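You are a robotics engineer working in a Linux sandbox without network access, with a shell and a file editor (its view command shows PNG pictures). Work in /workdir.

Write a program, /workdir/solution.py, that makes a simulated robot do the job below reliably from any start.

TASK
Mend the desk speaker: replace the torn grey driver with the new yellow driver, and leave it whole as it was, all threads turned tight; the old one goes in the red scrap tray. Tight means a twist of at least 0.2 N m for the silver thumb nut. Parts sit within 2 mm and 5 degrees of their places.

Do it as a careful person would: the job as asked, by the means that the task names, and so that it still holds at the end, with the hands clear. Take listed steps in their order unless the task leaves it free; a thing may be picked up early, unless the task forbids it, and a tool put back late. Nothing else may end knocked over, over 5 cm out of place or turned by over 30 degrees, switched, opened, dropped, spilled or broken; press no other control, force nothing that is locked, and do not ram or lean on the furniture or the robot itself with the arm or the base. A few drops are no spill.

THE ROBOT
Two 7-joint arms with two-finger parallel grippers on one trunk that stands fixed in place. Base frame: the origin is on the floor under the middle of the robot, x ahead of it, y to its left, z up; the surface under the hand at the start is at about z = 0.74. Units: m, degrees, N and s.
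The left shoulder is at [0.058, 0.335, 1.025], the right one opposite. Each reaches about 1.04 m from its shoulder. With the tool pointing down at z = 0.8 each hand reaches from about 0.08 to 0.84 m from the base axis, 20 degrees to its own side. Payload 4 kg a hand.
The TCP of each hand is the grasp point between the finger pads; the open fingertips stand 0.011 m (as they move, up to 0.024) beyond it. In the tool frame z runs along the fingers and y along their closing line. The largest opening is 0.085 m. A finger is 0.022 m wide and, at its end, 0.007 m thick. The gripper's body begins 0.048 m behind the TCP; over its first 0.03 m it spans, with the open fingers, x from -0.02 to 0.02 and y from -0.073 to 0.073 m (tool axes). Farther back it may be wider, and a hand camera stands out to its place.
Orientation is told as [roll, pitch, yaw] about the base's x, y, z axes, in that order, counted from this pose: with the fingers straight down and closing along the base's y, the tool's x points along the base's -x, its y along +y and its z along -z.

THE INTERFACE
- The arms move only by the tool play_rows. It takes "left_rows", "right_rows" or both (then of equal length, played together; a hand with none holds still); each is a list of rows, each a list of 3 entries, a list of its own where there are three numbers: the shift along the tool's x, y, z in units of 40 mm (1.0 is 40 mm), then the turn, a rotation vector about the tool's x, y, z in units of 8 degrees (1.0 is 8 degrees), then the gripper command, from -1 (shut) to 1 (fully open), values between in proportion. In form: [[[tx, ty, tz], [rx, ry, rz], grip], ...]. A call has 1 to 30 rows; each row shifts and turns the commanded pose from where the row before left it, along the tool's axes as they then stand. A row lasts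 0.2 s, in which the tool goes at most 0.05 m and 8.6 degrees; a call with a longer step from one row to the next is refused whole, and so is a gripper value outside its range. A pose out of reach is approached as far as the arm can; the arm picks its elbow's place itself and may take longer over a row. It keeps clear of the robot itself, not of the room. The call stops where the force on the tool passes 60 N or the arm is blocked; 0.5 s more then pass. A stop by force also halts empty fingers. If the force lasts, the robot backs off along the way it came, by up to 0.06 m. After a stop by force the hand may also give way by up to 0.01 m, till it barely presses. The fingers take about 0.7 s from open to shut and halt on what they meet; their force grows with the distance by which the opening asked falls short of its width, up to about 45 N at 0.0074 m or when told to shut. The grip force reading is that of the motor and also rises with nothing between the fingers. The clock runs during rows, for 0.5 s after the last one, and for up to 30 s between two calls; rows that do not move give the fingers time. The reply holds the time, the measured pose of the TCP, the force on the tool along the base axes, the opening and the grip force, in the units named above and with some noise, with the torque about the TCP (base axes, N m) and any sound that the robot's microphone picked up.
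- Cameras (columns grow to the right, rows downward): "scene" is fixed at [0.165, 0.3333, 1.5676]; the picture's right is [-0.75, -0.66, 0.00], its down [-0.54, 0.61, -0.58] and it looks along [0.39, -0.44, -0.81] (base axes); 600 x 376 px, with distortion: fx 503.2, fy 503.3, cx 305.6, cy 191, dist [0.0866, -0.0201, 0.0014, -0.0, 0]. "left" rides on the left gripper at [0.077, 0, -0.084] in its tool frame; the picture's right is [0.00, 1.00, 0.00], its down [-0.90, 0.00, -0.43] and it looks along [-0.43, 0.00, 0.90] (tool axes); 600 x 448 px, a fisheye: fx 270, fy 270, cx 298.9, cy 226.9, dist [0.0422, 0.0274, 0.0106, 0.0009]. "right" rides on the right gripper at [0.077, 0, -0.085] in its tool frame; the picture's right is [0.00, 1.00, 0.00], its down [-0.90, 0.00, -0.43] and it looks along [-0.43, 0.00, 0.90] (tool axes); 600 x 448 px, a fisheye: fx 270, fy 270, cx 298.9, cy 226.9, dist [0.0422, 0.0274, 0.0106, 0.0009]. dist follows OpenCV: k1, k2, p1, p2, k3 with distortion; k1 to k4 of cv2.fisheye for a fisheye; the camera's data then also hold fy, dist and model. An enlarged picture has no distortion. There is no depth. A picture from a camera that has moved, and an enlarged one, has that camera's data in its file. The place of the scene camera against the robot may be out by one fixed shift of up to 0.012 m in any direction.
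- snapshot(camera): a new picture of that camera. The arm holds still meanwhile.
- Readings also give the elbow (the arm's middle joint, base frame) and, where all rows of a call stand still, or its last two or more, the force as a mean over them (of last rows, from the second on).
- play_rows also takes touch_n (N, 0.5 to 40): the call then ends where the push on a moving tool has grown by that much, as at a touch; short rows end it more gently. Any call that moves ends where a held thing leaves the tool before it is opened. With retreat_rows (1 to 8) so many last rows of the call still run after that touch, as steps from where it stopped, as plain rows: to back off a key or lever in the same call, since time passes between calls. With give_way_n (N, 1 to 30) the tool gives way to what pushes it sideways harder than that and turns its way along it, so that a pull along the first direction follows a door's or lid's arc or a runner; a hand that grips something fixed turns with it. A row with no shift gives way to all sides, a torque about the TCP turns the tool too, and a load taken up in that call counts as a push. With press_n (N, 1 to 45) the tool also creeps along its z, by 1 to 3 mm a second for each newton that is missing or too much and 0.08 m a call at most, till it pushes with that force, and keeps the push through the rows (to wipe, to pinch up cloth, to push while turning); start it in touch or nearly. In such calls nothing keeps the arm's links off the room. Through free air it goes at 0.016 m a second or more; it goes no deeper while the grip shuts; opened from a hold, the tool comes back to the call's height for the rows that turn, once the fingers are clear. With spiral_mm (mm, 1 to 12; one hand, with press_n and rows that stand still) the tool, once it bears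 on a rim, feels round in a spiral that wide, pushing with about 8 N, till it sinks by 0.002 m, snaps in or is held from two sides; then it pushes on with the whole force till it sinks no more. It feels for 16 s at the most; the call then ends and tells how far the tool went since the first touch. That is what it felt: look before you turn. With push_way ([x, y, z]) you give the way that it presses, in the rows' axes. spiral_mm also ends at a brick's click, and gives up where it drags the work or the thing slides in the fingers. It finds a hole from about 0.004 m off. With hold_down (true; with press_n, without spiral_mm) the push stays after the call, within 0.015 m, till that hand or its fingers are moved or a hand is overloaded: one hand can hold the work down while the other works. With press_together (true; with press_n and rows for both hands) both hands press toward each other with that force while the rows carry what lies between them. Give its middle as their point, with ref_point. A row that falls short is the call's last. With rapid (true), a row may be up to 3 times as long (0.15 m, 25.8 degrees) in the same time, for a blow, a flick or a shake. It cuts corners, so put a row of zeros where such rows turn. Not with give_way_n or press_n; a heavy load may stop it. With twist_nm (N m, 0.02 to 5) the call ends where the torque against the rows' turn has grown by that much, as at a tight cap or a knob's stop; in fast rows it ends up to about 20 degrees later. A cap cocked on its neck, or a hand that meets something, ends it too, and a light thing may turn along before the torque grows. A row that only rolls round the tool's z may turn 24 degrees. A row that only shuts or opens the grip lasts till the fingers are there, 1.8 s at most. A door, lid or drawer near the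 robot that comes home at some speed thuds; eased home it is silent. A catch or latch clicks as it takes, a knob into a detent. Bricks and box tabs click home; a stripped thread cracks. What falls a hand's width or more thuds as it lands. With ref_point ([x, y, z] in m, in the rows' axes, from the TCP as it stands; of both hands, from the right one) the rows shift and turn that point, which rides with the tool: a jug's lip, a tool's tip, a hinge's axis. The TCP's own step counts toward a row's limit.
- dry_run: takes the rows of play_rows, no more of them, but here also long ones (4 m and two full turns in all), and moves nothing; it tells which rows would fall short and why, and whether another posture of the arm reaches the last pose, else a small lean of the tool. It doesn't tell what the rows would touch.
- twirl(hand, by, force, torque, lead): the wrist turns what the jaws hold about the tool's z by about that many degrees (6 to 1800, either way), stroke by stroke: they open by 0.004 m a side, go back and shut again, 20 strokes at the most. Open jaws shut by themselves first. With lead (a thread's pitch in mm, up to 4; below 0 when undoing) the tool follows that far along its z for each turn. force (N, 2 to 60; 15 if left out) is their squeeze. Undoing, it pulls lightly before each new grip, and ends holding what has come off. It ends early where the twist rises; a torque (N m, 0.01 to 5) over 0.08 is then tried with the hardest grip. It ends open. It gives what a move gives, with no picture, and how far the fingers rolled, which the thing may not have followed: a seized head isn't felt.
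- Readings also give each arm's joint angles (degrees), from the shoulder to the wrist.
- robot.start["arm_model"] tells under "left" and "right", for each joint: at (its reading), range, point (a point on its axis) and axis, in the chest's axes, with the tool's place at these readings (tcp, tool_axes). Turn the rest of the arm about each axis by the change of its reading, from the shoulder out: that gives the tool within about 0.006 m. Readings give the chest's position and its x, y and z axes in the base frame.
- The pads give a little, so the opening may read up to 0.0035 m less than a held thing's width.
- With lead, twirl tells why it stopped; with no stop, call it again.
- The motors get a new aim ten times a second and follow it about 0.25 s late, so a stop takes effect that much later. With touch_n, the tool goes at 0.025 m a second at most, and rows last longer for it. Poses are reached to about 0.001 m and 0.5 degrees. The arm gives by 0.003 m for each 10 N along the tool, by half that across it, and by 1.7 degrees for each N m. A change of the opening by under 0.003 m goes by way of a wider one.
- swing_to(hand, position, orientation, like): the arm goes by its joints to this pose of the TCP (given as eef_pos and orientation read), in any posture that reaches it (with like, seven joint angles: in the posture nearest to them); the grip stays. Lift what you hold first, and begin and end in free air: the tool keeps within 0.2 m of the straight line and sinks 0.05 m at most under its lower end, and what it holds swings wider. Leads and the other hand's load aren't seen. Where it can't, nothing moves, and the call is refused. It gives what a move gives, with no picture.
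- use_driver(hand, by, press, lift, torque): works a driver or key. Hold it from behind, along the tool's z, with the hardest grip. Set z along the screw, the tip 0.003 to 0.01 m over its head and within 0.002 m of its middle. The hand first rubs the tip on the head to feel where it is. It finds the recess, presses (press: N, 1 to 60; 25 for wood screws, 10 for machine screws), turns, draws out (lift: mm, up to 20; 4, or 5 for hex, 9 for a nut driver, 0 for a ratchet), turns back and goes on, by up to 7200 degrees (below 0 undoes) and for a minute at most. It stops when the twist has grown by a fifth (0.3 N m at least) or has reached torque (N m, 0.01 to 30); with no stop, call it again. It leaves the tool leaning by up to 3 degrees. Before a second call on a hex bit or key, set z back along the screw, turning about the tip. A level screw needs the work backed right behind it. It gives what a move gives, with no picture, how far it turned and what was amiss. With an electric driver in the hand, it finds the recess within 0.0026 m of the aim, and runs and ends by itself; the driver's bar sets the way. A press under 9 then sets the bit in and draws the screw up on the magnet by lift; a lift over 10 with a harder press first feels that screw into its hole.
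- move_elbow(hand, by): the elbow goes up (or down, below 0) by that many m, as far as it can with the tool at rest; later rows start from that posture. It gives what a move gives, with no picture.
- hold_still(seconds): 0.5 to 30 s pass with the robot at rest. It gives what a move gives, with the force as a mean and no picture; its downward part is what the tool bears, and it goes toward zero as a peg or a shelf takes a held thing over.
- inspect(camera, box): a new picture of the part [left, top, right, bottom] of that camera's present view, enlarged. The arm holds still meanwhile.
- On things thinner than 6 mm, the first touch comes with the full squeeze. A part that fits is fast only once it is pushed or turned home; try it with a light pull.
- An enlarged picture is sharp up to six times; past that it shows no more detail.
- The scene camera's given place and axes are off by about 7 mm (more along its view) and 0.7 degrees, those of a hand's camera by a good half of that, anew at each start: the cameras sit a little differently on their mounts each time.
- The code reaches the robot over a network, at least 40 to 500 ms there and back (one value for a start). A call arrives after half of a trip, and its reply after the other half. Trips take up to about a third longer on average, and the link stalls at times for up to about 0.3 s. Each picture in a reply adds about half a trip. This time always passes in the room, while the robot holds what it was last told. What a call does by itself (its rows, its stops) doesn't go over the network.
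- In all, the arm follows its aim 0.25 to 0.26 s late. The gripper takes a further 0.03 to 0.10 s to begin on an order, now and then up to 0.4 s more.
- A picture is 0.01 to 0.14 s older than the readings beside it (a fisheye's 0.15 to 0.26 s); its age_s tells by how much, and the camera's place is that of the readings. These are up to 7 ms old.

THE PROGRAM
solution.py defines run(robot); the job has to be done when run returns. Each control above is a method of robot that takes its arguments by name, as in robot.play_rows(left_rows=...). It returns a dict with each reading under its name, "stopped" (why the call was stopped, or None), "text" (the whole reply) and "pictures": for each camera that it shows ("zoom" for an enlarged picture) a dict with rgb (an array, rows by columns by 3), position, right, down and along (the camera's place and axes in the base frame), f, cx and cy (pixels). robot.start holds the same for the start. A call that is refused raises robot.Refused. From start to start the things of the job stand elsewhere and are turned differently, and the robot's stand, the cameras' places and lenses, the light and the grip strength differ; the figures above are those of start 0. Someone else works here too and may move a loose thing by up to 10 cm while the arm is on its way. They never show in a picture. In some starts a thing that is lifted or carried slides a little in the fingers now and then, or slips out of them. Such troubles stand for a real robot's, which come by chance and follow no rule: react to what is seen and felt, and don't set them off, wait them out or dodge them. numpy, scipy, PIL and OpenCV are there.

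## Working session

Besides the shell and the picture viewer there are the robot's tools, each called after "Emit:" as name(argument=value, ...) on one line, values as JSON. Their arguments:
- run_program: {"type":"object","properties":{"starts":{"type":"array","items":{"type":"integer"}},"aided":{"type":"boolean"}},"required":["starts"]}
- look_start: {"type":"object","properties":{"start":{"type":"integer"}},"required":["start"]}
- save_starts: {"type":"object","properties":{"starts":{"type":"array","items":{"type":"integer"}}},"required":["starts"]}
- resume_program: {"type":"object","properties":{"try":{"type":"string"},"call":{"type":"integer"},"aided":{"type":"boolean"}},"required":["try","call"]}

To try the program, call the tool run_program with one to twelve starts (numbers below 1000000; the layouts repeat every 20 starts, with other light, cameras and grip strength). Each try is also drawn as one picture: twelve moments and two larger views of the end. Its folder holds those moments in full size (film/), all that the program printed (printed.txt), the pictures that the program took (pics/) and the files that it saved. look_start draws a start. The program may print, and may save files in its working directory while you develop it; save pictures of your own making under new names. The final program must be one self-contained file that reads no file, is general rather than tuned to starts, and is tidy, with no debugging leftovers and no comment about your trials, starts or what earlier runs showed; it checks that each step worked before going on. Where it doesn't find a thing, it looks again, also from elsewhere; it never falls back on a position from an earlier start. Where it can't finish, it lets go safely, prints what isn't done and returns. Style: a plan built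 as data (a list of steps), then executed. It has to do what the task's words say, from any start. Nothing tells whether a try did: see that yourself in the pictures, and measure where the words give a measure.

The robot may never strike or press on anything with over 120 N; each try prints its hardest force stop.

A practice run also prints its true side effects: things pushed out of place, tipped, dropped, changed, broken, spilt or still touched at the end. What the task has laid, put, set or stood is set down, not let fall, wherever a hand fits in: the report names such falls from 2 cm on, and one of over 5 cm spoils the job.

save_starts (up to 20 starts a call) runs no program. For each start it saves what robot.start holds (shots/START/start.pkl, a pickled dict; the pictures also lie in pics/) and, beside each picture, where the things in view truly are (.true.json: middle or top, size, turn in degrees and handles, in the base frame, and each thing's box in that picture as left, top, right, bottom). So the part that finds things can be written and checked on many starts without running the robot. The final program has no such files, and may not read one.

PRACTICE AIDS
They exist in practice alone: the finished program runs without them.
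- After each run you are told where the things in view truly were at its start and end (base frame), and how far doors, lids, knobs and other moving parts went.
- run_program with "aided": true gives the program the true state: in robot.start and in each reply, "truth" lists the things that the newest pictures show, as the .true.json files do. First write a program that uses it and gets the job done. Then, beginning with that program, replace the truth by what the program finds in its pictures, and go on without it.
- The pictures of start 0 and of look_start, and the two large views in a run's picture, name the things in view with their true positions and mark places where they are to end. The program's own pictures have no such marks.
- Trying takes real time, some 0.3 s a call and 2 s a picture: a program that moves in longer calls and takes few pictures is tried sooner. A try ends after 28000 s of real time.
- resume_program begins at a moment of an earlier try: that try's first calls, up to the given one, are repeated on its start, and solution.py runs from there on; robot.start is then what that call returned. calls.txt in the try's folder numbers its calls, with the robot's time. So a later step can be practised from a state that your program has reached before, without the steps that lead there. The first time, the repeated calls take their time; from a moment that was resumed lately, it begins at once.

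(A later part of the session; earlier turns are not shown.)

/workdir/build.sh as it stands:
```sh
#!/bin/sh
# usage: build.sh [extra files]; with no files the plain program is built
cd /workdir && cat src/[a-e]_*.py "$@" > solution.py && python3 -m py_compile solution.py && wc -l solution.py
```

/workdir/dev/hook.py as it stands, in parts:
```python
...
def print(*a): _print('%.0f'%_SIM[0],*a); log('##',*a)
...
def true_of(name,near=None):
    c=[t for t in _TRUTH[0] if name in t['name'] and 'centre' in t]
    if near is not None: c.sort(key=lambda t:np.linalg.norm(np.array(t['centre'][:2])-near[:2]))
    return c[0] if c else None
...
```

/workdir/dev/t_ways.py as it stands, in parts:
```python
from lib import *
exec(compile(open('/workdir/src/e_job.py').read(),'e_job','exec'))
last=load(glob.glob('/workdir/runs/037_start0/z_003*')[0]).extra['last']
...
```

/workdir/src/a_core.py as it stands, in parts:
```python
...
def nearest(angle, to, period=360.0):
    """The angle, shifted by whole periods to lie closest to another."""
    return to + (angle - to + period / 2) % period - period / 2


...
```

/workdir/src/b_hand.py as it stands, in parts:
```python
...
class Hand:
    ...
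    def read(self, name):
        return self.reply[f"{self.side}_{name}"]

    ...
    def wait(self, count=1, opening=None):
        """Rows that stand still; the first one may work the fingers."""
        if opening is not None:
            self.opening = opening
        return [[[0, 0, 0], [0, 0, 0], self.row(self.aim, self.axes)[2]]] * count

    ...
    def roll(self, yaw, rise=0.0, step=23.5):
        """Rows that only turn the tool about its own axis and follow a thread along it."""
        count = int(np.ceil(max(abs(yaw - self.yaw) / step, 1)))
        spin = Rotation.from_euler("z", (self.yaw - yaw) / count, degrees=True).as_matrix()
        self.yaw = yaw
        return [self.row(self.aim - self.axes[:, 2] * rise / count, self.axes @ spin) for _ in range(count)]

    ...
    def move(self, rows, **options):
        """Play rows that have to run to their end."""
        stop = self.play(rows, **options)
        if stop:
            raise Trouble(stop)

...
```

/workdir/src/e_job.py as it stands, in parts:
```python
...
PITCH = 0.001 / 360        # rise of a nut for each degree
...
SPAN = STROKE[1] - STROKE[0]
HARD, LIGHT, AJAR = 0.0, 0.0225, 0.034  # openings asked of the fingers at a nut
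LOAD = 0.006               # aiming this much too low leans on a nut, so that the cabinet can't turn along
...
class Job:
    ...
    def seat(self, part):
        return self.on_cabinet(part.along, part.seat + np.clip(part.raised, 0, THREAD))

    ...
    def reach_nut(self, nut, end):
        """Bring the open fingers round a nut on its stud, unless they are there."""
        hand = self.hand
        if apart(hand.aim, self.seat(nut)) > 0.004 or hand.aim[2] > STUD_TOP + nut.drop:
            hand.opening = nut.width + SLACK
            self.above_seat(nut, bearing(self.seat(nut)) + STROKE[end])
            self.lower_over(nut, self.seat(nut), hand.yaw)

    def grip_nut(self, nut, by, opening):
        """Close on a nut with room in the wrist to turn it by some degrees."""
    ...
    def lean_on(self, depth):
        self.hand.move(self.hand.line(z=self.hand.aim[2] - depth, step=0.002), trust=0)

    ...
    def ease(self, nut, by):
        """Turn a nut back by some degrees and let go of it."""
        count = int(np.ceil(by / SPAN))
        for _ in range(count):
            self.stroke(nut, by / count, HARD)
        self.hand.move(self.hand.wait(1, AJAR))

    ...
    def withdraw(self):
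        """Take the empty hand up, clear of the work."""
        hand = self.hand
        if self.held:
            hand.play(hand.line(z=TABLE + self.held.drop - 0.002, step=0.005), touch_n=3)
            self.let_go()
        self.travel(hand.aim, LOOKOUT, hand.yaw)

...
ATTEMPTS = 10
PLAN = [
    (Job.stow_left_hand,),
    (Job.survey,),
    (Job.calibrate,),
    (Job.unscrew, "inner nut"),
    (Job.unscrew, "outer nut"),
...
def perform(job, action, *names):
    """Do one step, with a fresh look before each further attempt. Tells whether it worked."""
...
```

```bash
cd /workdir; for f in dev/exp023.py dev/exp024.py dev/exp026.py; do echo "== $f"; cut -c1-220 $f | head -30; done; for d in runs/023* runs/024* runs/026*; do echo $d; cut -c1-250 $d/printed.txt | tail -12; done
```

```text
== dev/exp023.py


def run(robot):
    job=restored(robot,'022_start9/s_276.pkl'); h=job.hand; R=job.robot
    def tr(nut):
        R.snapshot(camera='scene'); t=true_of('silver thumb',job.seat(nut)); c=true_of('cabinet')
        return t['yaw'],t['tilt'],c['yaw']
    def probe(nut,n,by,limit):
        for k in range(n):
            h.play(h.roll(h.yaw-by)+h.wait(3),trust=0); t1=job.twist(); f=h.read('ft_force'); snd=h.reply.get('sound')
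            ts=[]
            for _ in range(3): ts.append(R.hold_still(seconds=0.5)['right_wrist_torque'][2])
            log('PROBE',nut.name,'hand %.0f'%h.yaw,'nut,tilt,cab',tr(nut),'T',t1,ts,'F',f,'gap',h.gap,snd)
            if snd or min(ts)>limit: break
    A,B=job.parts['inner nut'],job.parts['outer nut']
    for nut in (B,A):
        job.reach_nut(nut,1); job.run_to_washer(nut); log('PROBE start',h.yaw,tr(nut))
        h.move(h.wait(1,0),trust=0)
        h.move(h.line(z=h.aim[2]-0.005,step=0.002)+h.wait(3),trust=0)
        probe(nut,18,5,0.33)
        h.move(h.line(z=h.aim[2]+0.005,step=0.002)+h.wait(1,AJAR),trust=0)
    for nut in (B,A):
        job.reach_nut(nut,1); log('PROBE start',h.yaw,tr(nut))
        h.move(h.wait(1,0),trust=0)
        for tw in (0.3,0.4):
            s=h.play(h.roll(h.yaw-40,step=2),trust=1.0,press_n=15,twist_nm=tw); log('PROBE twist',tw,s,'hand %.0f'%h.yaw,tr(nut),job.twist(),h.read('ft_force'),h.reply.get('sound'))
        h.move(h.wait(1,AJAR),trust=0)
    job.reach_nut(B,1); log('PROBE start',h.yaw,tr(B))
    h.move(h.wait(1,0),trust=0)
    h.move(h.line(z=h.aim[2]-0.008,step=0.002)+h.wait(3),trust=0)
== dev/exp024.py


def run(robot):
    job=Job(robot); h=job.hand; R=job.robot
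    for step in PLAN[:3]: perform(job,*step)
    def tr(nut):
        R.snapshot(camera='scene'); t=true_of('silver thumb',job.seat(nut)); c=true_of('cabinet')
        return t and (t['yaw'],t['tilt'],c['yaw'])
    def probe(nut,n,by,limit):
        for k in range(n):
            h.play(h.roll(h.yaw-by)+h.wait(3),trust=0); t1=job.twist(); f=h.read('ft_force'); snd=h.reply.get('sound')
            ts=[]
            for _ in range(3): ts.append(R.hold_still(seconds=0.5)['right_wrist_torque'][2])
            log('PROBE',nut.name,'hand %.0f'%h.yaw,'nut,tilt,cab',tr(nut),'T',t1,ts,'F',f,'gap',h.gap,snd)
            if snd or min(ts)>limit: break
    A,B=job.parts['inner nut'],job.parts['outer nut']
    for nut in (A,B):
        h.opening=nut.width+SLACK
        job.above_seat(nut,bearing(job.seat(nut))-250); job.lower_over(nut,job.seat(nut),h.yaw)
        log('PROBE start',h.yaw,tr(nut))
        h.move(h.wait(1,0),trust=0)
        h.move(h.line(z=h.aim[2]-0.006,step=0.002)+h.wait(3),trust=0)
        probe(nut,6,-3,9); probe(nut,3,-20,9)
        h.move(h.line(z=h.aim[2]+0.006,step=0.002)+h.wait(1,AJAR),trust=0)
    for nut in (B,A):
        job.reach_nut(nut,1); job.run_to_washer(nut); log('PROBE start',h.yaw,tr(nut))
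        h.move(h.wait(1,0),trust=0)
        h.move(h.line(z=h.aim[2]-0.006,step=0.002)+h.wait(3),trust=0)
        probe(nut,14,5,0.3)
        h.move(h.line(z=h.aim[2]+0.006,step=0.002)+h.wait(1,AJAR),trust=0)
== dev/exp026.py


def run(robot):
    job=Job(robot); h=job.hand; R=robot
    job.stow_left_hand()
    out=[]; shown=0
    for rel in range(-345,-120,30):
        job.travel(np.array([0.42,-0.15]),LOOKOUT,bearing((0.42,-0.15))+rel)
        for reach in (0.28,0.35,0.42,0.49,0.56,0.63):
            for b in (-25,0,25,50):
                xy=SHOULDER+reach*heading(b)
                for tilt in (-30,50):
                    g=copy(h)
                    rows=[g.row(np.array([*xy,0.9]),attitude(xy,b+rel,0,0)),g.row(np.array([*xy,0.82]),attitude(xy,b+rel,0,tilt)),g.row(np.array([*xy,0.765]),attitude(xy,b+rel,0,tilt))]
                    r=R.dry_run(right_rows=rows)
                    out.append((rel,reach,b,tilt,{k:v for k,v in r.items() if k!='pictures'}))
    pickle.dump(out,open('dry.pkl','wb'))
runs/023_start9
  File "solution.py", line 1118, in run
    job.reach_nut(nut,1); job.run_to_washer(nut); log('PROBE start',h.yaw,tr(nut))
    ~~~~~~~~~~~~~^^^^^^^
  File "solution.py", line 766, in reach_nut
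    self.above_seat(nut, bearing(self.seat(nut)) + STROKE[end])
    ~~~~~~~~~~~~~~~^^^^^^^^^^^^^^^^^^^^^^^^^^^^^^^^^^^^^^^^^^^^
  File "solution.py", line 642, in above_seat
    self.sight_cabinet(view)
    ~~~~~~~~~~~~~~~~~~^^^^^^
  File "solution.py", line 619, in sight_cabinet
    raise Trouble("the cabinet isn't where it was")
<run_path>.Trouble: the cabinet isn't where it was
runs/024_start1
runs/024_start13
runs/024_start7
runs/026_start0
```

```bash
cd /workdir; for f in runs/0{22,25,27,31,34,35,37,40,44,47}*/log.txt; do [ -f $f ] && echo $(echo $f | cut -d/ -f2) $(grep " grip_nut \| lean_on " $f | sed 's/.* g [0-9.]* \([0-9.]*\) j7.*/\1/' | sort -n | tail -3 | head -1); done | sort -k2 -n | awk 'NF>1' | awk '!s[substr($1,5)]++' | tr '\n' ';'; grep -h PROBE runs/024_start7/log.txt | cut -c1-150 | head -70
```

```text
025_start6 38.7;044_start7 38.8;034_start214 40.9;031_start17 43.0;031_start13 43.2;040_start12 43.8;037_start9 44.7;025_start0 44.8;037_start3 44.8;037_start11 45.6;037_start4 45.6;027_start5 46.0;025_start14 47.9;025_start2 49.6;037_start1 49.8;047_start235 51.0;025_start15 51.8;PROBE start -217.26943042929923 (-100.0, 0, -100.0)
PROBE inner nut hand -214 nut,tilt,cab (-100.0, 0, -100.0) T 0.01 [0.03, 0.03, 0.05] F [-5.7, 0.8, 12.3] gap 0.0255 None
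PROBE inner nut hand -211 nut,tilt,cab (-100.0, 0, -100.0) T -0.04 [-0.02, 0.0, 0.09] F [-5.3, 1.4, 11.3] gap 0.0255 None
PROBE inner nut hand -208 nut,tilt,cab (-100.0, 0, -100.0) T -0.1 [-0.08, 0.0, 0.03] F [-3.4, 1.1, 8.6] gap 0.0253 None
PROBE inner nut hand -205 nut,tilt,cab (-100.0, 0, -100.0) T -0.16 [-0.2, -0.17, -0.12] F [-0.9, 1.2, 8.4] gap 0.0249 None
PROBE inner nut hand -202 nut,tilt,cab (-100.0, 0, -100.0) T -0.26 [-0.24, -0.23, -0.27] F [-1.4, 0.6, 8.6] gap 0.0251 None
PROBE inner nut hand -199 nut,tilt,cab (-98.0, 0, -100.0) T -0.27 [-0.21, -0.2, -0.16] F [-1.0, 1.3, 6.5] gap 0.0251 None
PROBE inner nut hand -179 nut,tilt,cab (-78.0, 0, -100.0) T -0.08 [-0.11, -0.06, -0.05] F [-1.7, 1.7, 8.6] gap 0.0251 None
PROBE inner nut hand -159 nut,tilt,cab (-57.0, 0, -100.0) T 0.0 [-0.02, -0.04, -0.04] F [-1.7, 0.3, 9.0] gap 0.0251 None
PROBE inner nut hand -139 nut,tilt,cab (-37.0, 0, -100.0) T -0.02 [-0.01, -0.03, -0.03] F [-1.9, 1.2, 9.7] gap 0.0251 None
PROBE start -209.06868849836016 (-100.0, 0, -100.0)
PROBE outer nut hand -206 nut,tilt,cab (-100.0, 0, -100.0) T -0.07 [-0.09, -0.03, 0.06] F [-2.7, 0.2, 11.0] gap 0.0252 None
PROBE outer nut hand -203 nut,tilt,cab (-100.0, 0, -100.0) T -0.29 [-0.18, -0.13, -0.16] F [-0.3, 1.5, 10.6] gap 0.0252 None
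PROBE outer nut hand -200 nut,tilt,cab (-98.0, 0, -100.0) T -0.2 [-0.22, -0.21, -0.14] F [-1.0, 0.6, 8.8] gap 0.0252 None
PROBE outer nut hand -197 nut,tilt,cab (-96.0, 0, -100.0) T -0.3 [-0.21, -0.15, -0.12] F [-1.8, 0.7, 10.3] gap 0.0252 None
PROBE outer nut hand -194 nut,tilt,cab (-93.0, 0, -100.0) T -0.22 [-0.19, -0.18, -0.15] F [0.3, 0.8, 9.3] gap 0.0252 None
PROBE outer nut hand -191 nut,tilt,cab (-90.0, 0, -100.0) T -0.18 [-0.17, -0.12, -0.09] F [-1.3, 2.1, 9.6] gap 0.0252 None
PROBE outer nut hand -171 nut,tilt,cab (-70.0, 0, -100.0) T 0.01 [-0.05, -0.06, -0.04] F [-0.8, 0.0, 8.4] gap 0.0252 None
PROBE outer nut hand -151 nut,tilt,cab (-49.0, 0, -100.0) T -0.02 [-0.04, -0.01, -0.05] F [-0.9, -0.2, 8.7] gap 0.0252 None
PROBE outer nut hand -131 nut,tilt,cab (-29.0, 0, -100.0) T -0.01 [-0.01, -0.04, -0.04] F [-0.4, -0.1, 8.6] gap 0.0252 None
PROBE start -140.2 (-67.0, 0, -100.0)
PROBE outer nut hand -145 nut,tilt,cab (-71.0, 0, -100.0) T 0.03 [-0.01, 0.0, -0.01] F [-5.6, -6.0, 12.4] gap 0.025 None
PROBE outer nut hand -150 nut,tilt,cab (-76.0, 0, -100.0) T 0.0 [-0.01, -0.05, -0.08] F [-4.4, -3.1, 10.1] gap 0.025 None
PROBE outer nut hand -155 nut,tilt,cab (-80.0, 0, -100.0) T 0.07 [0.06, 0.01, -0.02] F [-5.3, -2.9, 9.6] gap 0.025 None
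PROBE outer nut hand -160 nut,tilt,cab (-85.0, 0, -100.0) T 0.16 [0.07, 0.06, 0.08] F [-2.5, -2.1, 9.1] gap 0.0249 None
PROBE outer nut hand -165 nut,tilt,cab (-88.0, 0, -101.0) T 0.19 [0.12, 0.06, 0.04] F [-6.0, -2.7, 13.1] gap 0.0253 None
PROBE outer nut hand -170 nut,tilt,cab (-92.0, 0, -101.0) T 0.25 [0.19, 0.19, 0.18] F [-3.4, -2.8, 11.6] gap 0.0253 None
PROBE outer nut hand -175 nut,tilt,cab (-97.0, 0, -101.0) T 0.26 [0.19, 0.08, 0.07] F [-3.0, -1.7, 10.1] gap 0.0253 None
PROBE outer nut hand -180 nut,tilt,cab (-101.0, 0, -101.0) T 0.31 [0.21, 0.16, 0.14] F [-2.2, -0.8, 8.0] gap 0.0253 None
PROBE outer nut hand -185 nut,tilt,cab (-101.0, 0, -101.0) T 0.37 [0.34, 0.32, 0.33] F [-1.8, 0.4, 7.4] gap 0.0255 None
PROBE start -121.19999999999999 (-57.0, 0, -101.0)
PROBE inner nut hand -126 nut,tilt,cab (-62.0, 0, -101.0) T 0.04 [0.04, -0.04, -0.02] F [-1.5, -3.4, 13.9] gap 0.026 None
PROBE inner nut hand -131 nut,tilt,cab (-65.0, 0, -101.0) T 0.01 [0.01, -0.02, 0.0] F [-2.6, -2.5, 13.8] gap 0.026 None
PROBE inner nut hand -136 nut,tilt,cab (-69.0, 0, -101.0) T 0.02 [-0.01, -0.02, -0.05] F [-1.9, -0.4, 10.2] gap 0.0254 None
PROBE inner nut hand -141 nut,tilt,cab (-73.0, 0, -101.0) T -0.01 [-0.02, -0.02, -0.02] F [-1.3, -0.5, 10.8] gap 0.0254 None
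PROBE inner nut hand -146 nut,tilt,cab (-76.0, 0, -101.0) T 0.07 [0.03, -0.06, -0.09] F [-1.0, -1.1, 8.6] gap 0.0254 None
PROBE inner nut hand -151 nut,tilt,cab (-78.0, 0, -101.0) T 0.09 [0.02, 0.02, 0.01] F [-0.4, -0.8, 9.4] gap 0.0251 None
PROBE inner nut hand -156 nut,tilt,cab (-82.0, 0, -101.0) T 0.13 [0.13, 0.1, 0.09] F [-1.0, -1.5, 7.7] gap 0.0251 None
PROBE inner nut hand -161 nut,tilt,cab (-85.0, 0, -101.0) T 0.14 [0.14, 0.14, 0.13] F [-1.3, 0.0, 8.6] gap 0.0248 None
PROBE inner nut hand -166 nut,tilt,cab (-89.0, 0, -101.0) T 0.17 [0.15, 0.18, 0.2] F [-1.0, -1.2, 8.4] gap 0.0255 None
PROBE inner nut hand -171 nut,tilt,cab (-93.0, 0, -101.0) T 0.28 [0.25, 0.15, 0.12] F [-0.8, -0.9, 7.4] gap 0.0255 None
PROBE inner nut hand -176 nut,tilt,cab (-97.0, 0, -101.0) T 0.29 [0.17, 0.16, 0.15] F [-1.5, -0.2, 8.7] gap 0.0255 None
PROBE inner nut hand -181 nut,tilt,cab (-101.0, 0, -101.0) T 0.34 [0.19, 0.19, 0.14] F [-0.7, 0.5, 8.2] gap 0.0255 None
PROBE inner nut hand -186 nut,tilt,cab (-101.0, 0, -101.0) T 0.35 [0.31, 0.32, 0.36] F [0.1, -0.7, 5.1] gap 0.0254 None
PROBE start -89.29507753521109 (-101.0, 0, -101.0)
PROBE twist 0.3 stopped in row 2 (right hand): the torque grew by the amount asked; the commanded pose is now the measured one hand -90 (-101.0, 0, -1
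PROBE twist 0.4 stopped in row 3 (right hand): the torque grew by the amount asked; the commanded pose is now the measured one hand -91 (-101.0, 0, -1
PROBE start -97.35012636643447 (-101.0, 0, -101.0)
PROBE twist 0.3 stopped in row 2 (right hand): the torque grew by the amount asked; the commanded pose is now the measured one hand -98 (-101.0, 0, -1
PROBE twist 0.4 stopped in row 12 (right hand): the torque grew by the amount asked; the commanded pose is now the measured one hand -120 (-101.0, 0, 
PROBE start -89.30496960511962 (-101.0, 0, -101.0)
PROBE outer nut hand -94 nut,tilt,cab (-101.0, 0, -101.0) T 0.19 [0.14, 0.11, 0.14] F [-2.1, -4.5, 17.6] gap 0.0254 None
PROBE outer nut hand -99 nut,tilt,cab (-101.0, 0, -101.0) T 0.21 [0.24, 0.22, 0.23] F [-0.6, -1.3, 14.5] gap 0.0259 None
PROBE outer nut hand -104 nut,tilt,cab (-101.0, 0, -101.0) T 0.16 [0.13, 0.11, 0.11] F [0.0, -1.3, 13.2] gap 0.0254 None
PROBE outer nut hand -109 nut,tilt,cab (-101.0, 0, -101.0) T 0.1 [0.06, 0.08, 0.06] F [1.0, -0.9, 11.6] gap 0.0254 None
PROBE outer nut hand -114 nut,tilt,cab (-101.0, 0, -101.0) T 0.11 [0.08, 0.03, 0.04] F [1.6, 1.0, 7.7] gap 0.0253 None
PROBE outer nut hand -119 nut,tilt,cab (-101.0, 0, -101.0) T 0.38 [0.32, 0.26, 0.22] F [1.0, 0.0, 8.3] gap 0.0253 None
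PROBE outer nut hand -124 nut,tilt,cab (-101.0, 0, -101.0) T 0.35 [0.33, 0.33, 0.3] F [0.8, -1.0, 9.4] gap 0.0256 None
PROBE outer nut hand -129 nut,tilt,cab (-101.0, 0, -101.0) T 0.29 [0.28, 0.29, 0.27] F [0.9, -0.5, 8.8] gap 0.0256 None
PROBE outer nut hand -134 nut,tilt,cab (-101.0, 0, -101.0) T 0.17 [0.19, 0.19, 0.16] F [1.1, -1.0, 6.5] gap 0.0256 None
PROBE outer nut hand -139 nut,tilt,cab (-101.0, 0, -101.0) T 0.16 [0.08, 0.09, 0.13] F [1.2, -0.3, 8.1] gap 0.0256 None
PROBE outer nut hand -144 nut,tilt,cab (-101.0, 0, -101.0) T 0.11 [0.06, 0.0, -0.04] F [-0.6, -2.0, 8.2] gap 0.0253 None
PROBE outer nut hand -149 nut,tilt,cab (-101.0, 0, -101.0) T 0.33 [0.29, 0.26, 0.18] F [1.1, 0.4, 5.8] gap 0.0253 None
PROBE outer nut hand -154 nut,tilt,cab (-101.0, 0, -101.0) T 0.4 [0.36, 0.38, 0.32] F [0.0, -0.5, 4.5] gap 0.0255 None
PROBE outer nut hand -159 nut,tilt,cab (-102.0, 0, -101.0) T 0.28 [0.31, 0.25, 0.29] F [1.5, 0.5, 5.3] gap 0.0255 None
PROBE outer nut hand -164 nut,tilt,cab (-102.0, 0, -101.0) T 0.25 [0.2, 0.2, 0.18] F [-0.4, -0.6, 5.1] gap 0.0255 None
PROBE outer nut hand -169 nut,tilt,cab (-102.0, 0, -101.0) T 0.14 [0.15, 0.13, 0.1] F [0.8, 1.7, 5.6] gap 0.0255 None
```

```bash
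cd /workdir; cat > dev/exp048.py <<'E'


def run(robot):
    job=Job(robot); h=job.hand; R=job.robot
    for step in PLAN[:3]: perform(job,*step)
    A,B=job.parts['inner nut'],job.parts['outer nut']
    def tr(nut):
        R.snapshot(camera='right'); t=true_of('silver thumb',job.seat(nut)); c=true_of('cabinet')
        return t['yaw']-c['yaw']
    def reach(nut,end):
        job.reach_nut(nut,end); job.grip_nut(nut,SPAN if end==0 else -SPAN,HARD); job.lean_on(LOAD)
    def breakaway(nut):
        reach(nut,0); y0=tr(nut); out=[]
        for k in range(14):
            h.move(h.roll(h.yaw+2)+h.wait(2),trust=0); t=h.read('wrist_torque')[2]; y=nearest(tr(nut)-y0,0); out.append('%.2f%s'%(-t,'/%d'%y if y else ''))
            if abs(y)>=5: break
        _print(nut.name,'at %.0f'%y0,'grip',h.read('grasp_force'),' '.join(out))
        h.move(h.roll(h.yaw+50,step=12),trust=0); job.lean_on(-LOAD); nut.raised+=60*PITCH; job.ease(nut,400)
    for rnd in range(3):
        for nut in ((A,B) if rnd==2 else (B,A)): breakaway(nut)
        if rnd==2: break
        for step in PLAN[18:21]: perform(job,*step)
    job.withdraw()
E
./build.sh dev/hook.py dev/exp048.py; grep -n "Job.level" src/e_job.py; python3 - <<'E'
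import re
s=open('/workdir/src/e_job.py').read(); p=s[s.index('PLAN = ['):]; L=[l for l in p[:p.index(']\n')].split('\n')[1:] if l]; print(L[18:21])
E
```

```text
1835 solution.py
850:    (Job.level, "outer nut", "inner nut"),
['    (Job.level, "outer nut", "inner nut"),', '    (Job.tighten, "outer nut"),', '    (Job.tighten, "inner nut"),']
```

Emit:
run_program(starts=[214,6], aided=true)

```text
start 214: the program ran to its end; ended at 561 s after 330 calls; force stops 0; side effects: none; picture: runs/048_start214/film.png
truly, at the start (base frame, m): wooden speaker cabinet middle [0.403, -0.348, 0.796], turned -68.0 degrees; new yellow driver middle [0.453, -0.466, 0.758], turned -91.0 degrees; black clamp plate middle [0.394, -0.325, 0.82], turned -68.0 degrees; silver grille middle [0.394, -0.325, 0.826], turned -68.0 degrees; red rubber washer middle [0.377, -0.282, 0.835], turned -68.0 degrees; red rubber washer middle [0.412, -0.369, 0.835], turned -68.0 degrees; silver thumb nut middle [0.377, -0.282, 0.847], turned -68.0 degrees; silver thumb nut middle [0.412, -0.369, 0.847], turned -68.0 degrees; torn grey driver middle [0.394, -0.325, 0.8], turned -68.0 degrees; scrap top [0.419, -0.073, 0.744], turned 180.0 degrees; red scrap tray middle [0.419, -0.073, 0.755], turned 180.0 degrees; red silicone pad middle [0.325, 0.205, 0.744], turned 0.0 degrees; desk speaker leaflet middle [0.646, -0.244, 0.873], turned -78.0 degrees; press plate middle [0.495, 0.215, 0.757], turned -90.0 degrees
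truly, at the end (base frame, m): wooden speaker cabinet middle [0.404, -0.35, 0.796], turned -70.0 degrees; new yellow driver middle [0.454, -0.469, 0.758], turned -90.0 degrees; black clamp plate middle [0.395, -0.328, 0.82], turned -69.0 degrees; silver grille middle [0.396, -0.328, 0.826], turned -70.0 degrees; red rubber washer middle [0.38, -0.284, 0.835], turned -55.0 degrees; red rubber washer middle [0.412, -0.371, 0.835], turned -73.0 degrees; silver thumb nut middle [0.379, -0.283, 0.848], turned 25.0 degrees; silver thumb nut middle [0.412, -0.372, 0.848], turned 28.0 degrees; torn grey driver middle [0.395, -0.328, 0.8], turned -70.0 degrees; scrap top [0.419, -0.073, 0.744], turned 180.0 degrees; yellow buffer middle [0.342, 0.405, 0.746], turned -90.0 degrees; black thumb nut middle [0.282, 0.401, 0.747], turned -90.0 degrees; desk speaker leaflet middle [0.646, -0.244, 0.873], turned -78.0 degrees; yellow buffer middle [0.342, 0.35, 0.746], turned -90.0 degrees; black thumb nut middle [0.282, 0.339, 0.747], turned -90.0 degrees; red scrap tray middle [0.419, -0.073, 0.755], turned 180.0 degrees
outer nut at 0 grip 41.1 0.04 0.18 0.13 0.11 0.11 0.09 0.10 0.15 0.21 0.25 0.28/2 0.25/4 0.26/5
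inner nut at 0 grip 40.0 0.19 0.19 0.22/1 0.31/2 0.30/4 0.24/5
outer nut at 0 grip 40.4 0.11 0.02 0.15 0.14 0.13 0.03 0.07 0.09 0.24 0.29 0.29/1 0.29/3 0.28/4 0.26/6
inner nut at 0 grip 40.4 0.08 0.20 0.26 0.26/2 0.27/4 0.13/5
inner nut at 0 grip 40.9 0.03 0.05 0.22 0.23/1 0.25/3 0.28/5
outer nut at 0 grip 40.9 0.20 0.18 0.02 0.08 0.11 0.01 0.08 0.15 0.23 0.30/1 0.27/3 0.24/5

start 6: the program ran to its end; ended at 474 s after 332 calls; force stops 0; side effects: none; picture: runs/048_start6/film.png
truly, at the start (base frame, m): wooden speaker cabinet middle [0.45, -0.242, 0.796], turned -116.0 degrees; new yellow driver middle [0.474, -0.383, 0.758], turned -101.0 degrees; black clamp plate middle [0.461, -0.22, 0.82], turned -116.0 degrees; silver grille middle [0.461, -0.22, 0.826], turned -116.0 degrees; red rubber washer middle [0.481, -0.178, 0.835], turned -116.0 degrees; red rubber washer middle [0.44, -0.263, 0.835], turned -116.0 degrees; silver thumb nut middle [0.481, -0.178, 0.847], turned -116.0 degrees; silver thumb nut middle [0.44, -0.263, 0.847], turned -116.0 degrees; torn grey driver middle [0.461, -0.22, 0.8], turned -116.0 degrees; scrap top [0.462, -0.03, 0.744], turned -17.0 degrees; red scrap tray middle [0.462, -0.03, 0.755], turned -17.0 degrees; red silicone pad middle [0.325, 0.255, 0.744], turned 0.0 degrees; desk speaker leaflet middle [0.688, -0.155, 0.873], turned -93.0 degrees; press plate middle [0.495, 0.265, 0.757], turned -90.0 degrees
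truly, at the end (base frame, m): wooden speaker cabinet middle [0.45, -0.243, 0.796], turned -115.0 degrees; new yellow driver middle [0.474, -0.383, 0.758], turned -101.0 degrees; black clamp plate middle [0.46, -0.221, 0.82], turned -114.0 degrees; silver grille middle [0.46, -0.222, 0.826], turned -114.0 degrees; red rubber washer middle [0.48, -0.179, 0.836], turned -100.0 degrees; red rubber washer middle [0.441, -0.264, 0.835], turned -119.0 degrees; silver thumb nut middle [0.48, -0.178, 0.848], turned -22.0 degrees; silver thumb nut middle [0.44, -0.263, 0.848], turned -19.0 degrees; torn grey driver middle [0.46, -0.221, 0.8], turned -115.0 degrees; scrap top [0.462, -0.03, 0.744], turned -17.0 degrees; desk speaker leaflet middle [0.688, -0.155, 0.873], turned -93.0 degrees; red scrap tray middle [0.462, -0.03, 0.755], turned -17.0 degrees; yellow buffer middle [0.342, 0.4, 0.746], turned -90.0 degrees; yellow buffer middle [0.342, 0.455, 0.746], turned -90.0 degrees; black thumb nut middle [0.282, 0.389, 0.747], turned -90.0 degrees; black thumb nut middle [0.282, 0.451, 0.747], turned -90.0 degrees
outer nut at 0 grip 39.0 0.22/1 0.06/1 0.10/1 0.16/1 0.18/1 0.18/1 0.12/1 0.01 0.12/1 0.30/1 0.30/1 0.28/3 0.29/4 0.32/6
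inner nut at 0 grip 38.2 0.26/1 0.29/1 0.23/3 0.32/5
outer nut at 0 grip 38.9 0.31 0.14 0.18 0.16 0.15 0.11 0.03 -0.04 0.11 0.25 0.27/1 0.27/2 0.30/4 0.32/5
inner nut at 0 grip 39.0 0.22 0.24/2 0.29/3 0.26/5
inner nut at 0 grip 39.4 0.32/1 0.25/2 0.29/3 0.29/5
outer nut at 0 grip 39.3 0.26/1 0.27/2 0.22/2 0.21/2 0.19/2 0.15/2 0.15/2 0.10/2 0.03/2 0.19/2 0.19/2 0.26/3 0.22/5
```

```bash
cd /workdir; ./build.sh; cp solution.py bak/solution_049.py; grep -n "pickle\|open(\|truth" solution.py
```

```text
1735 solution.py
```

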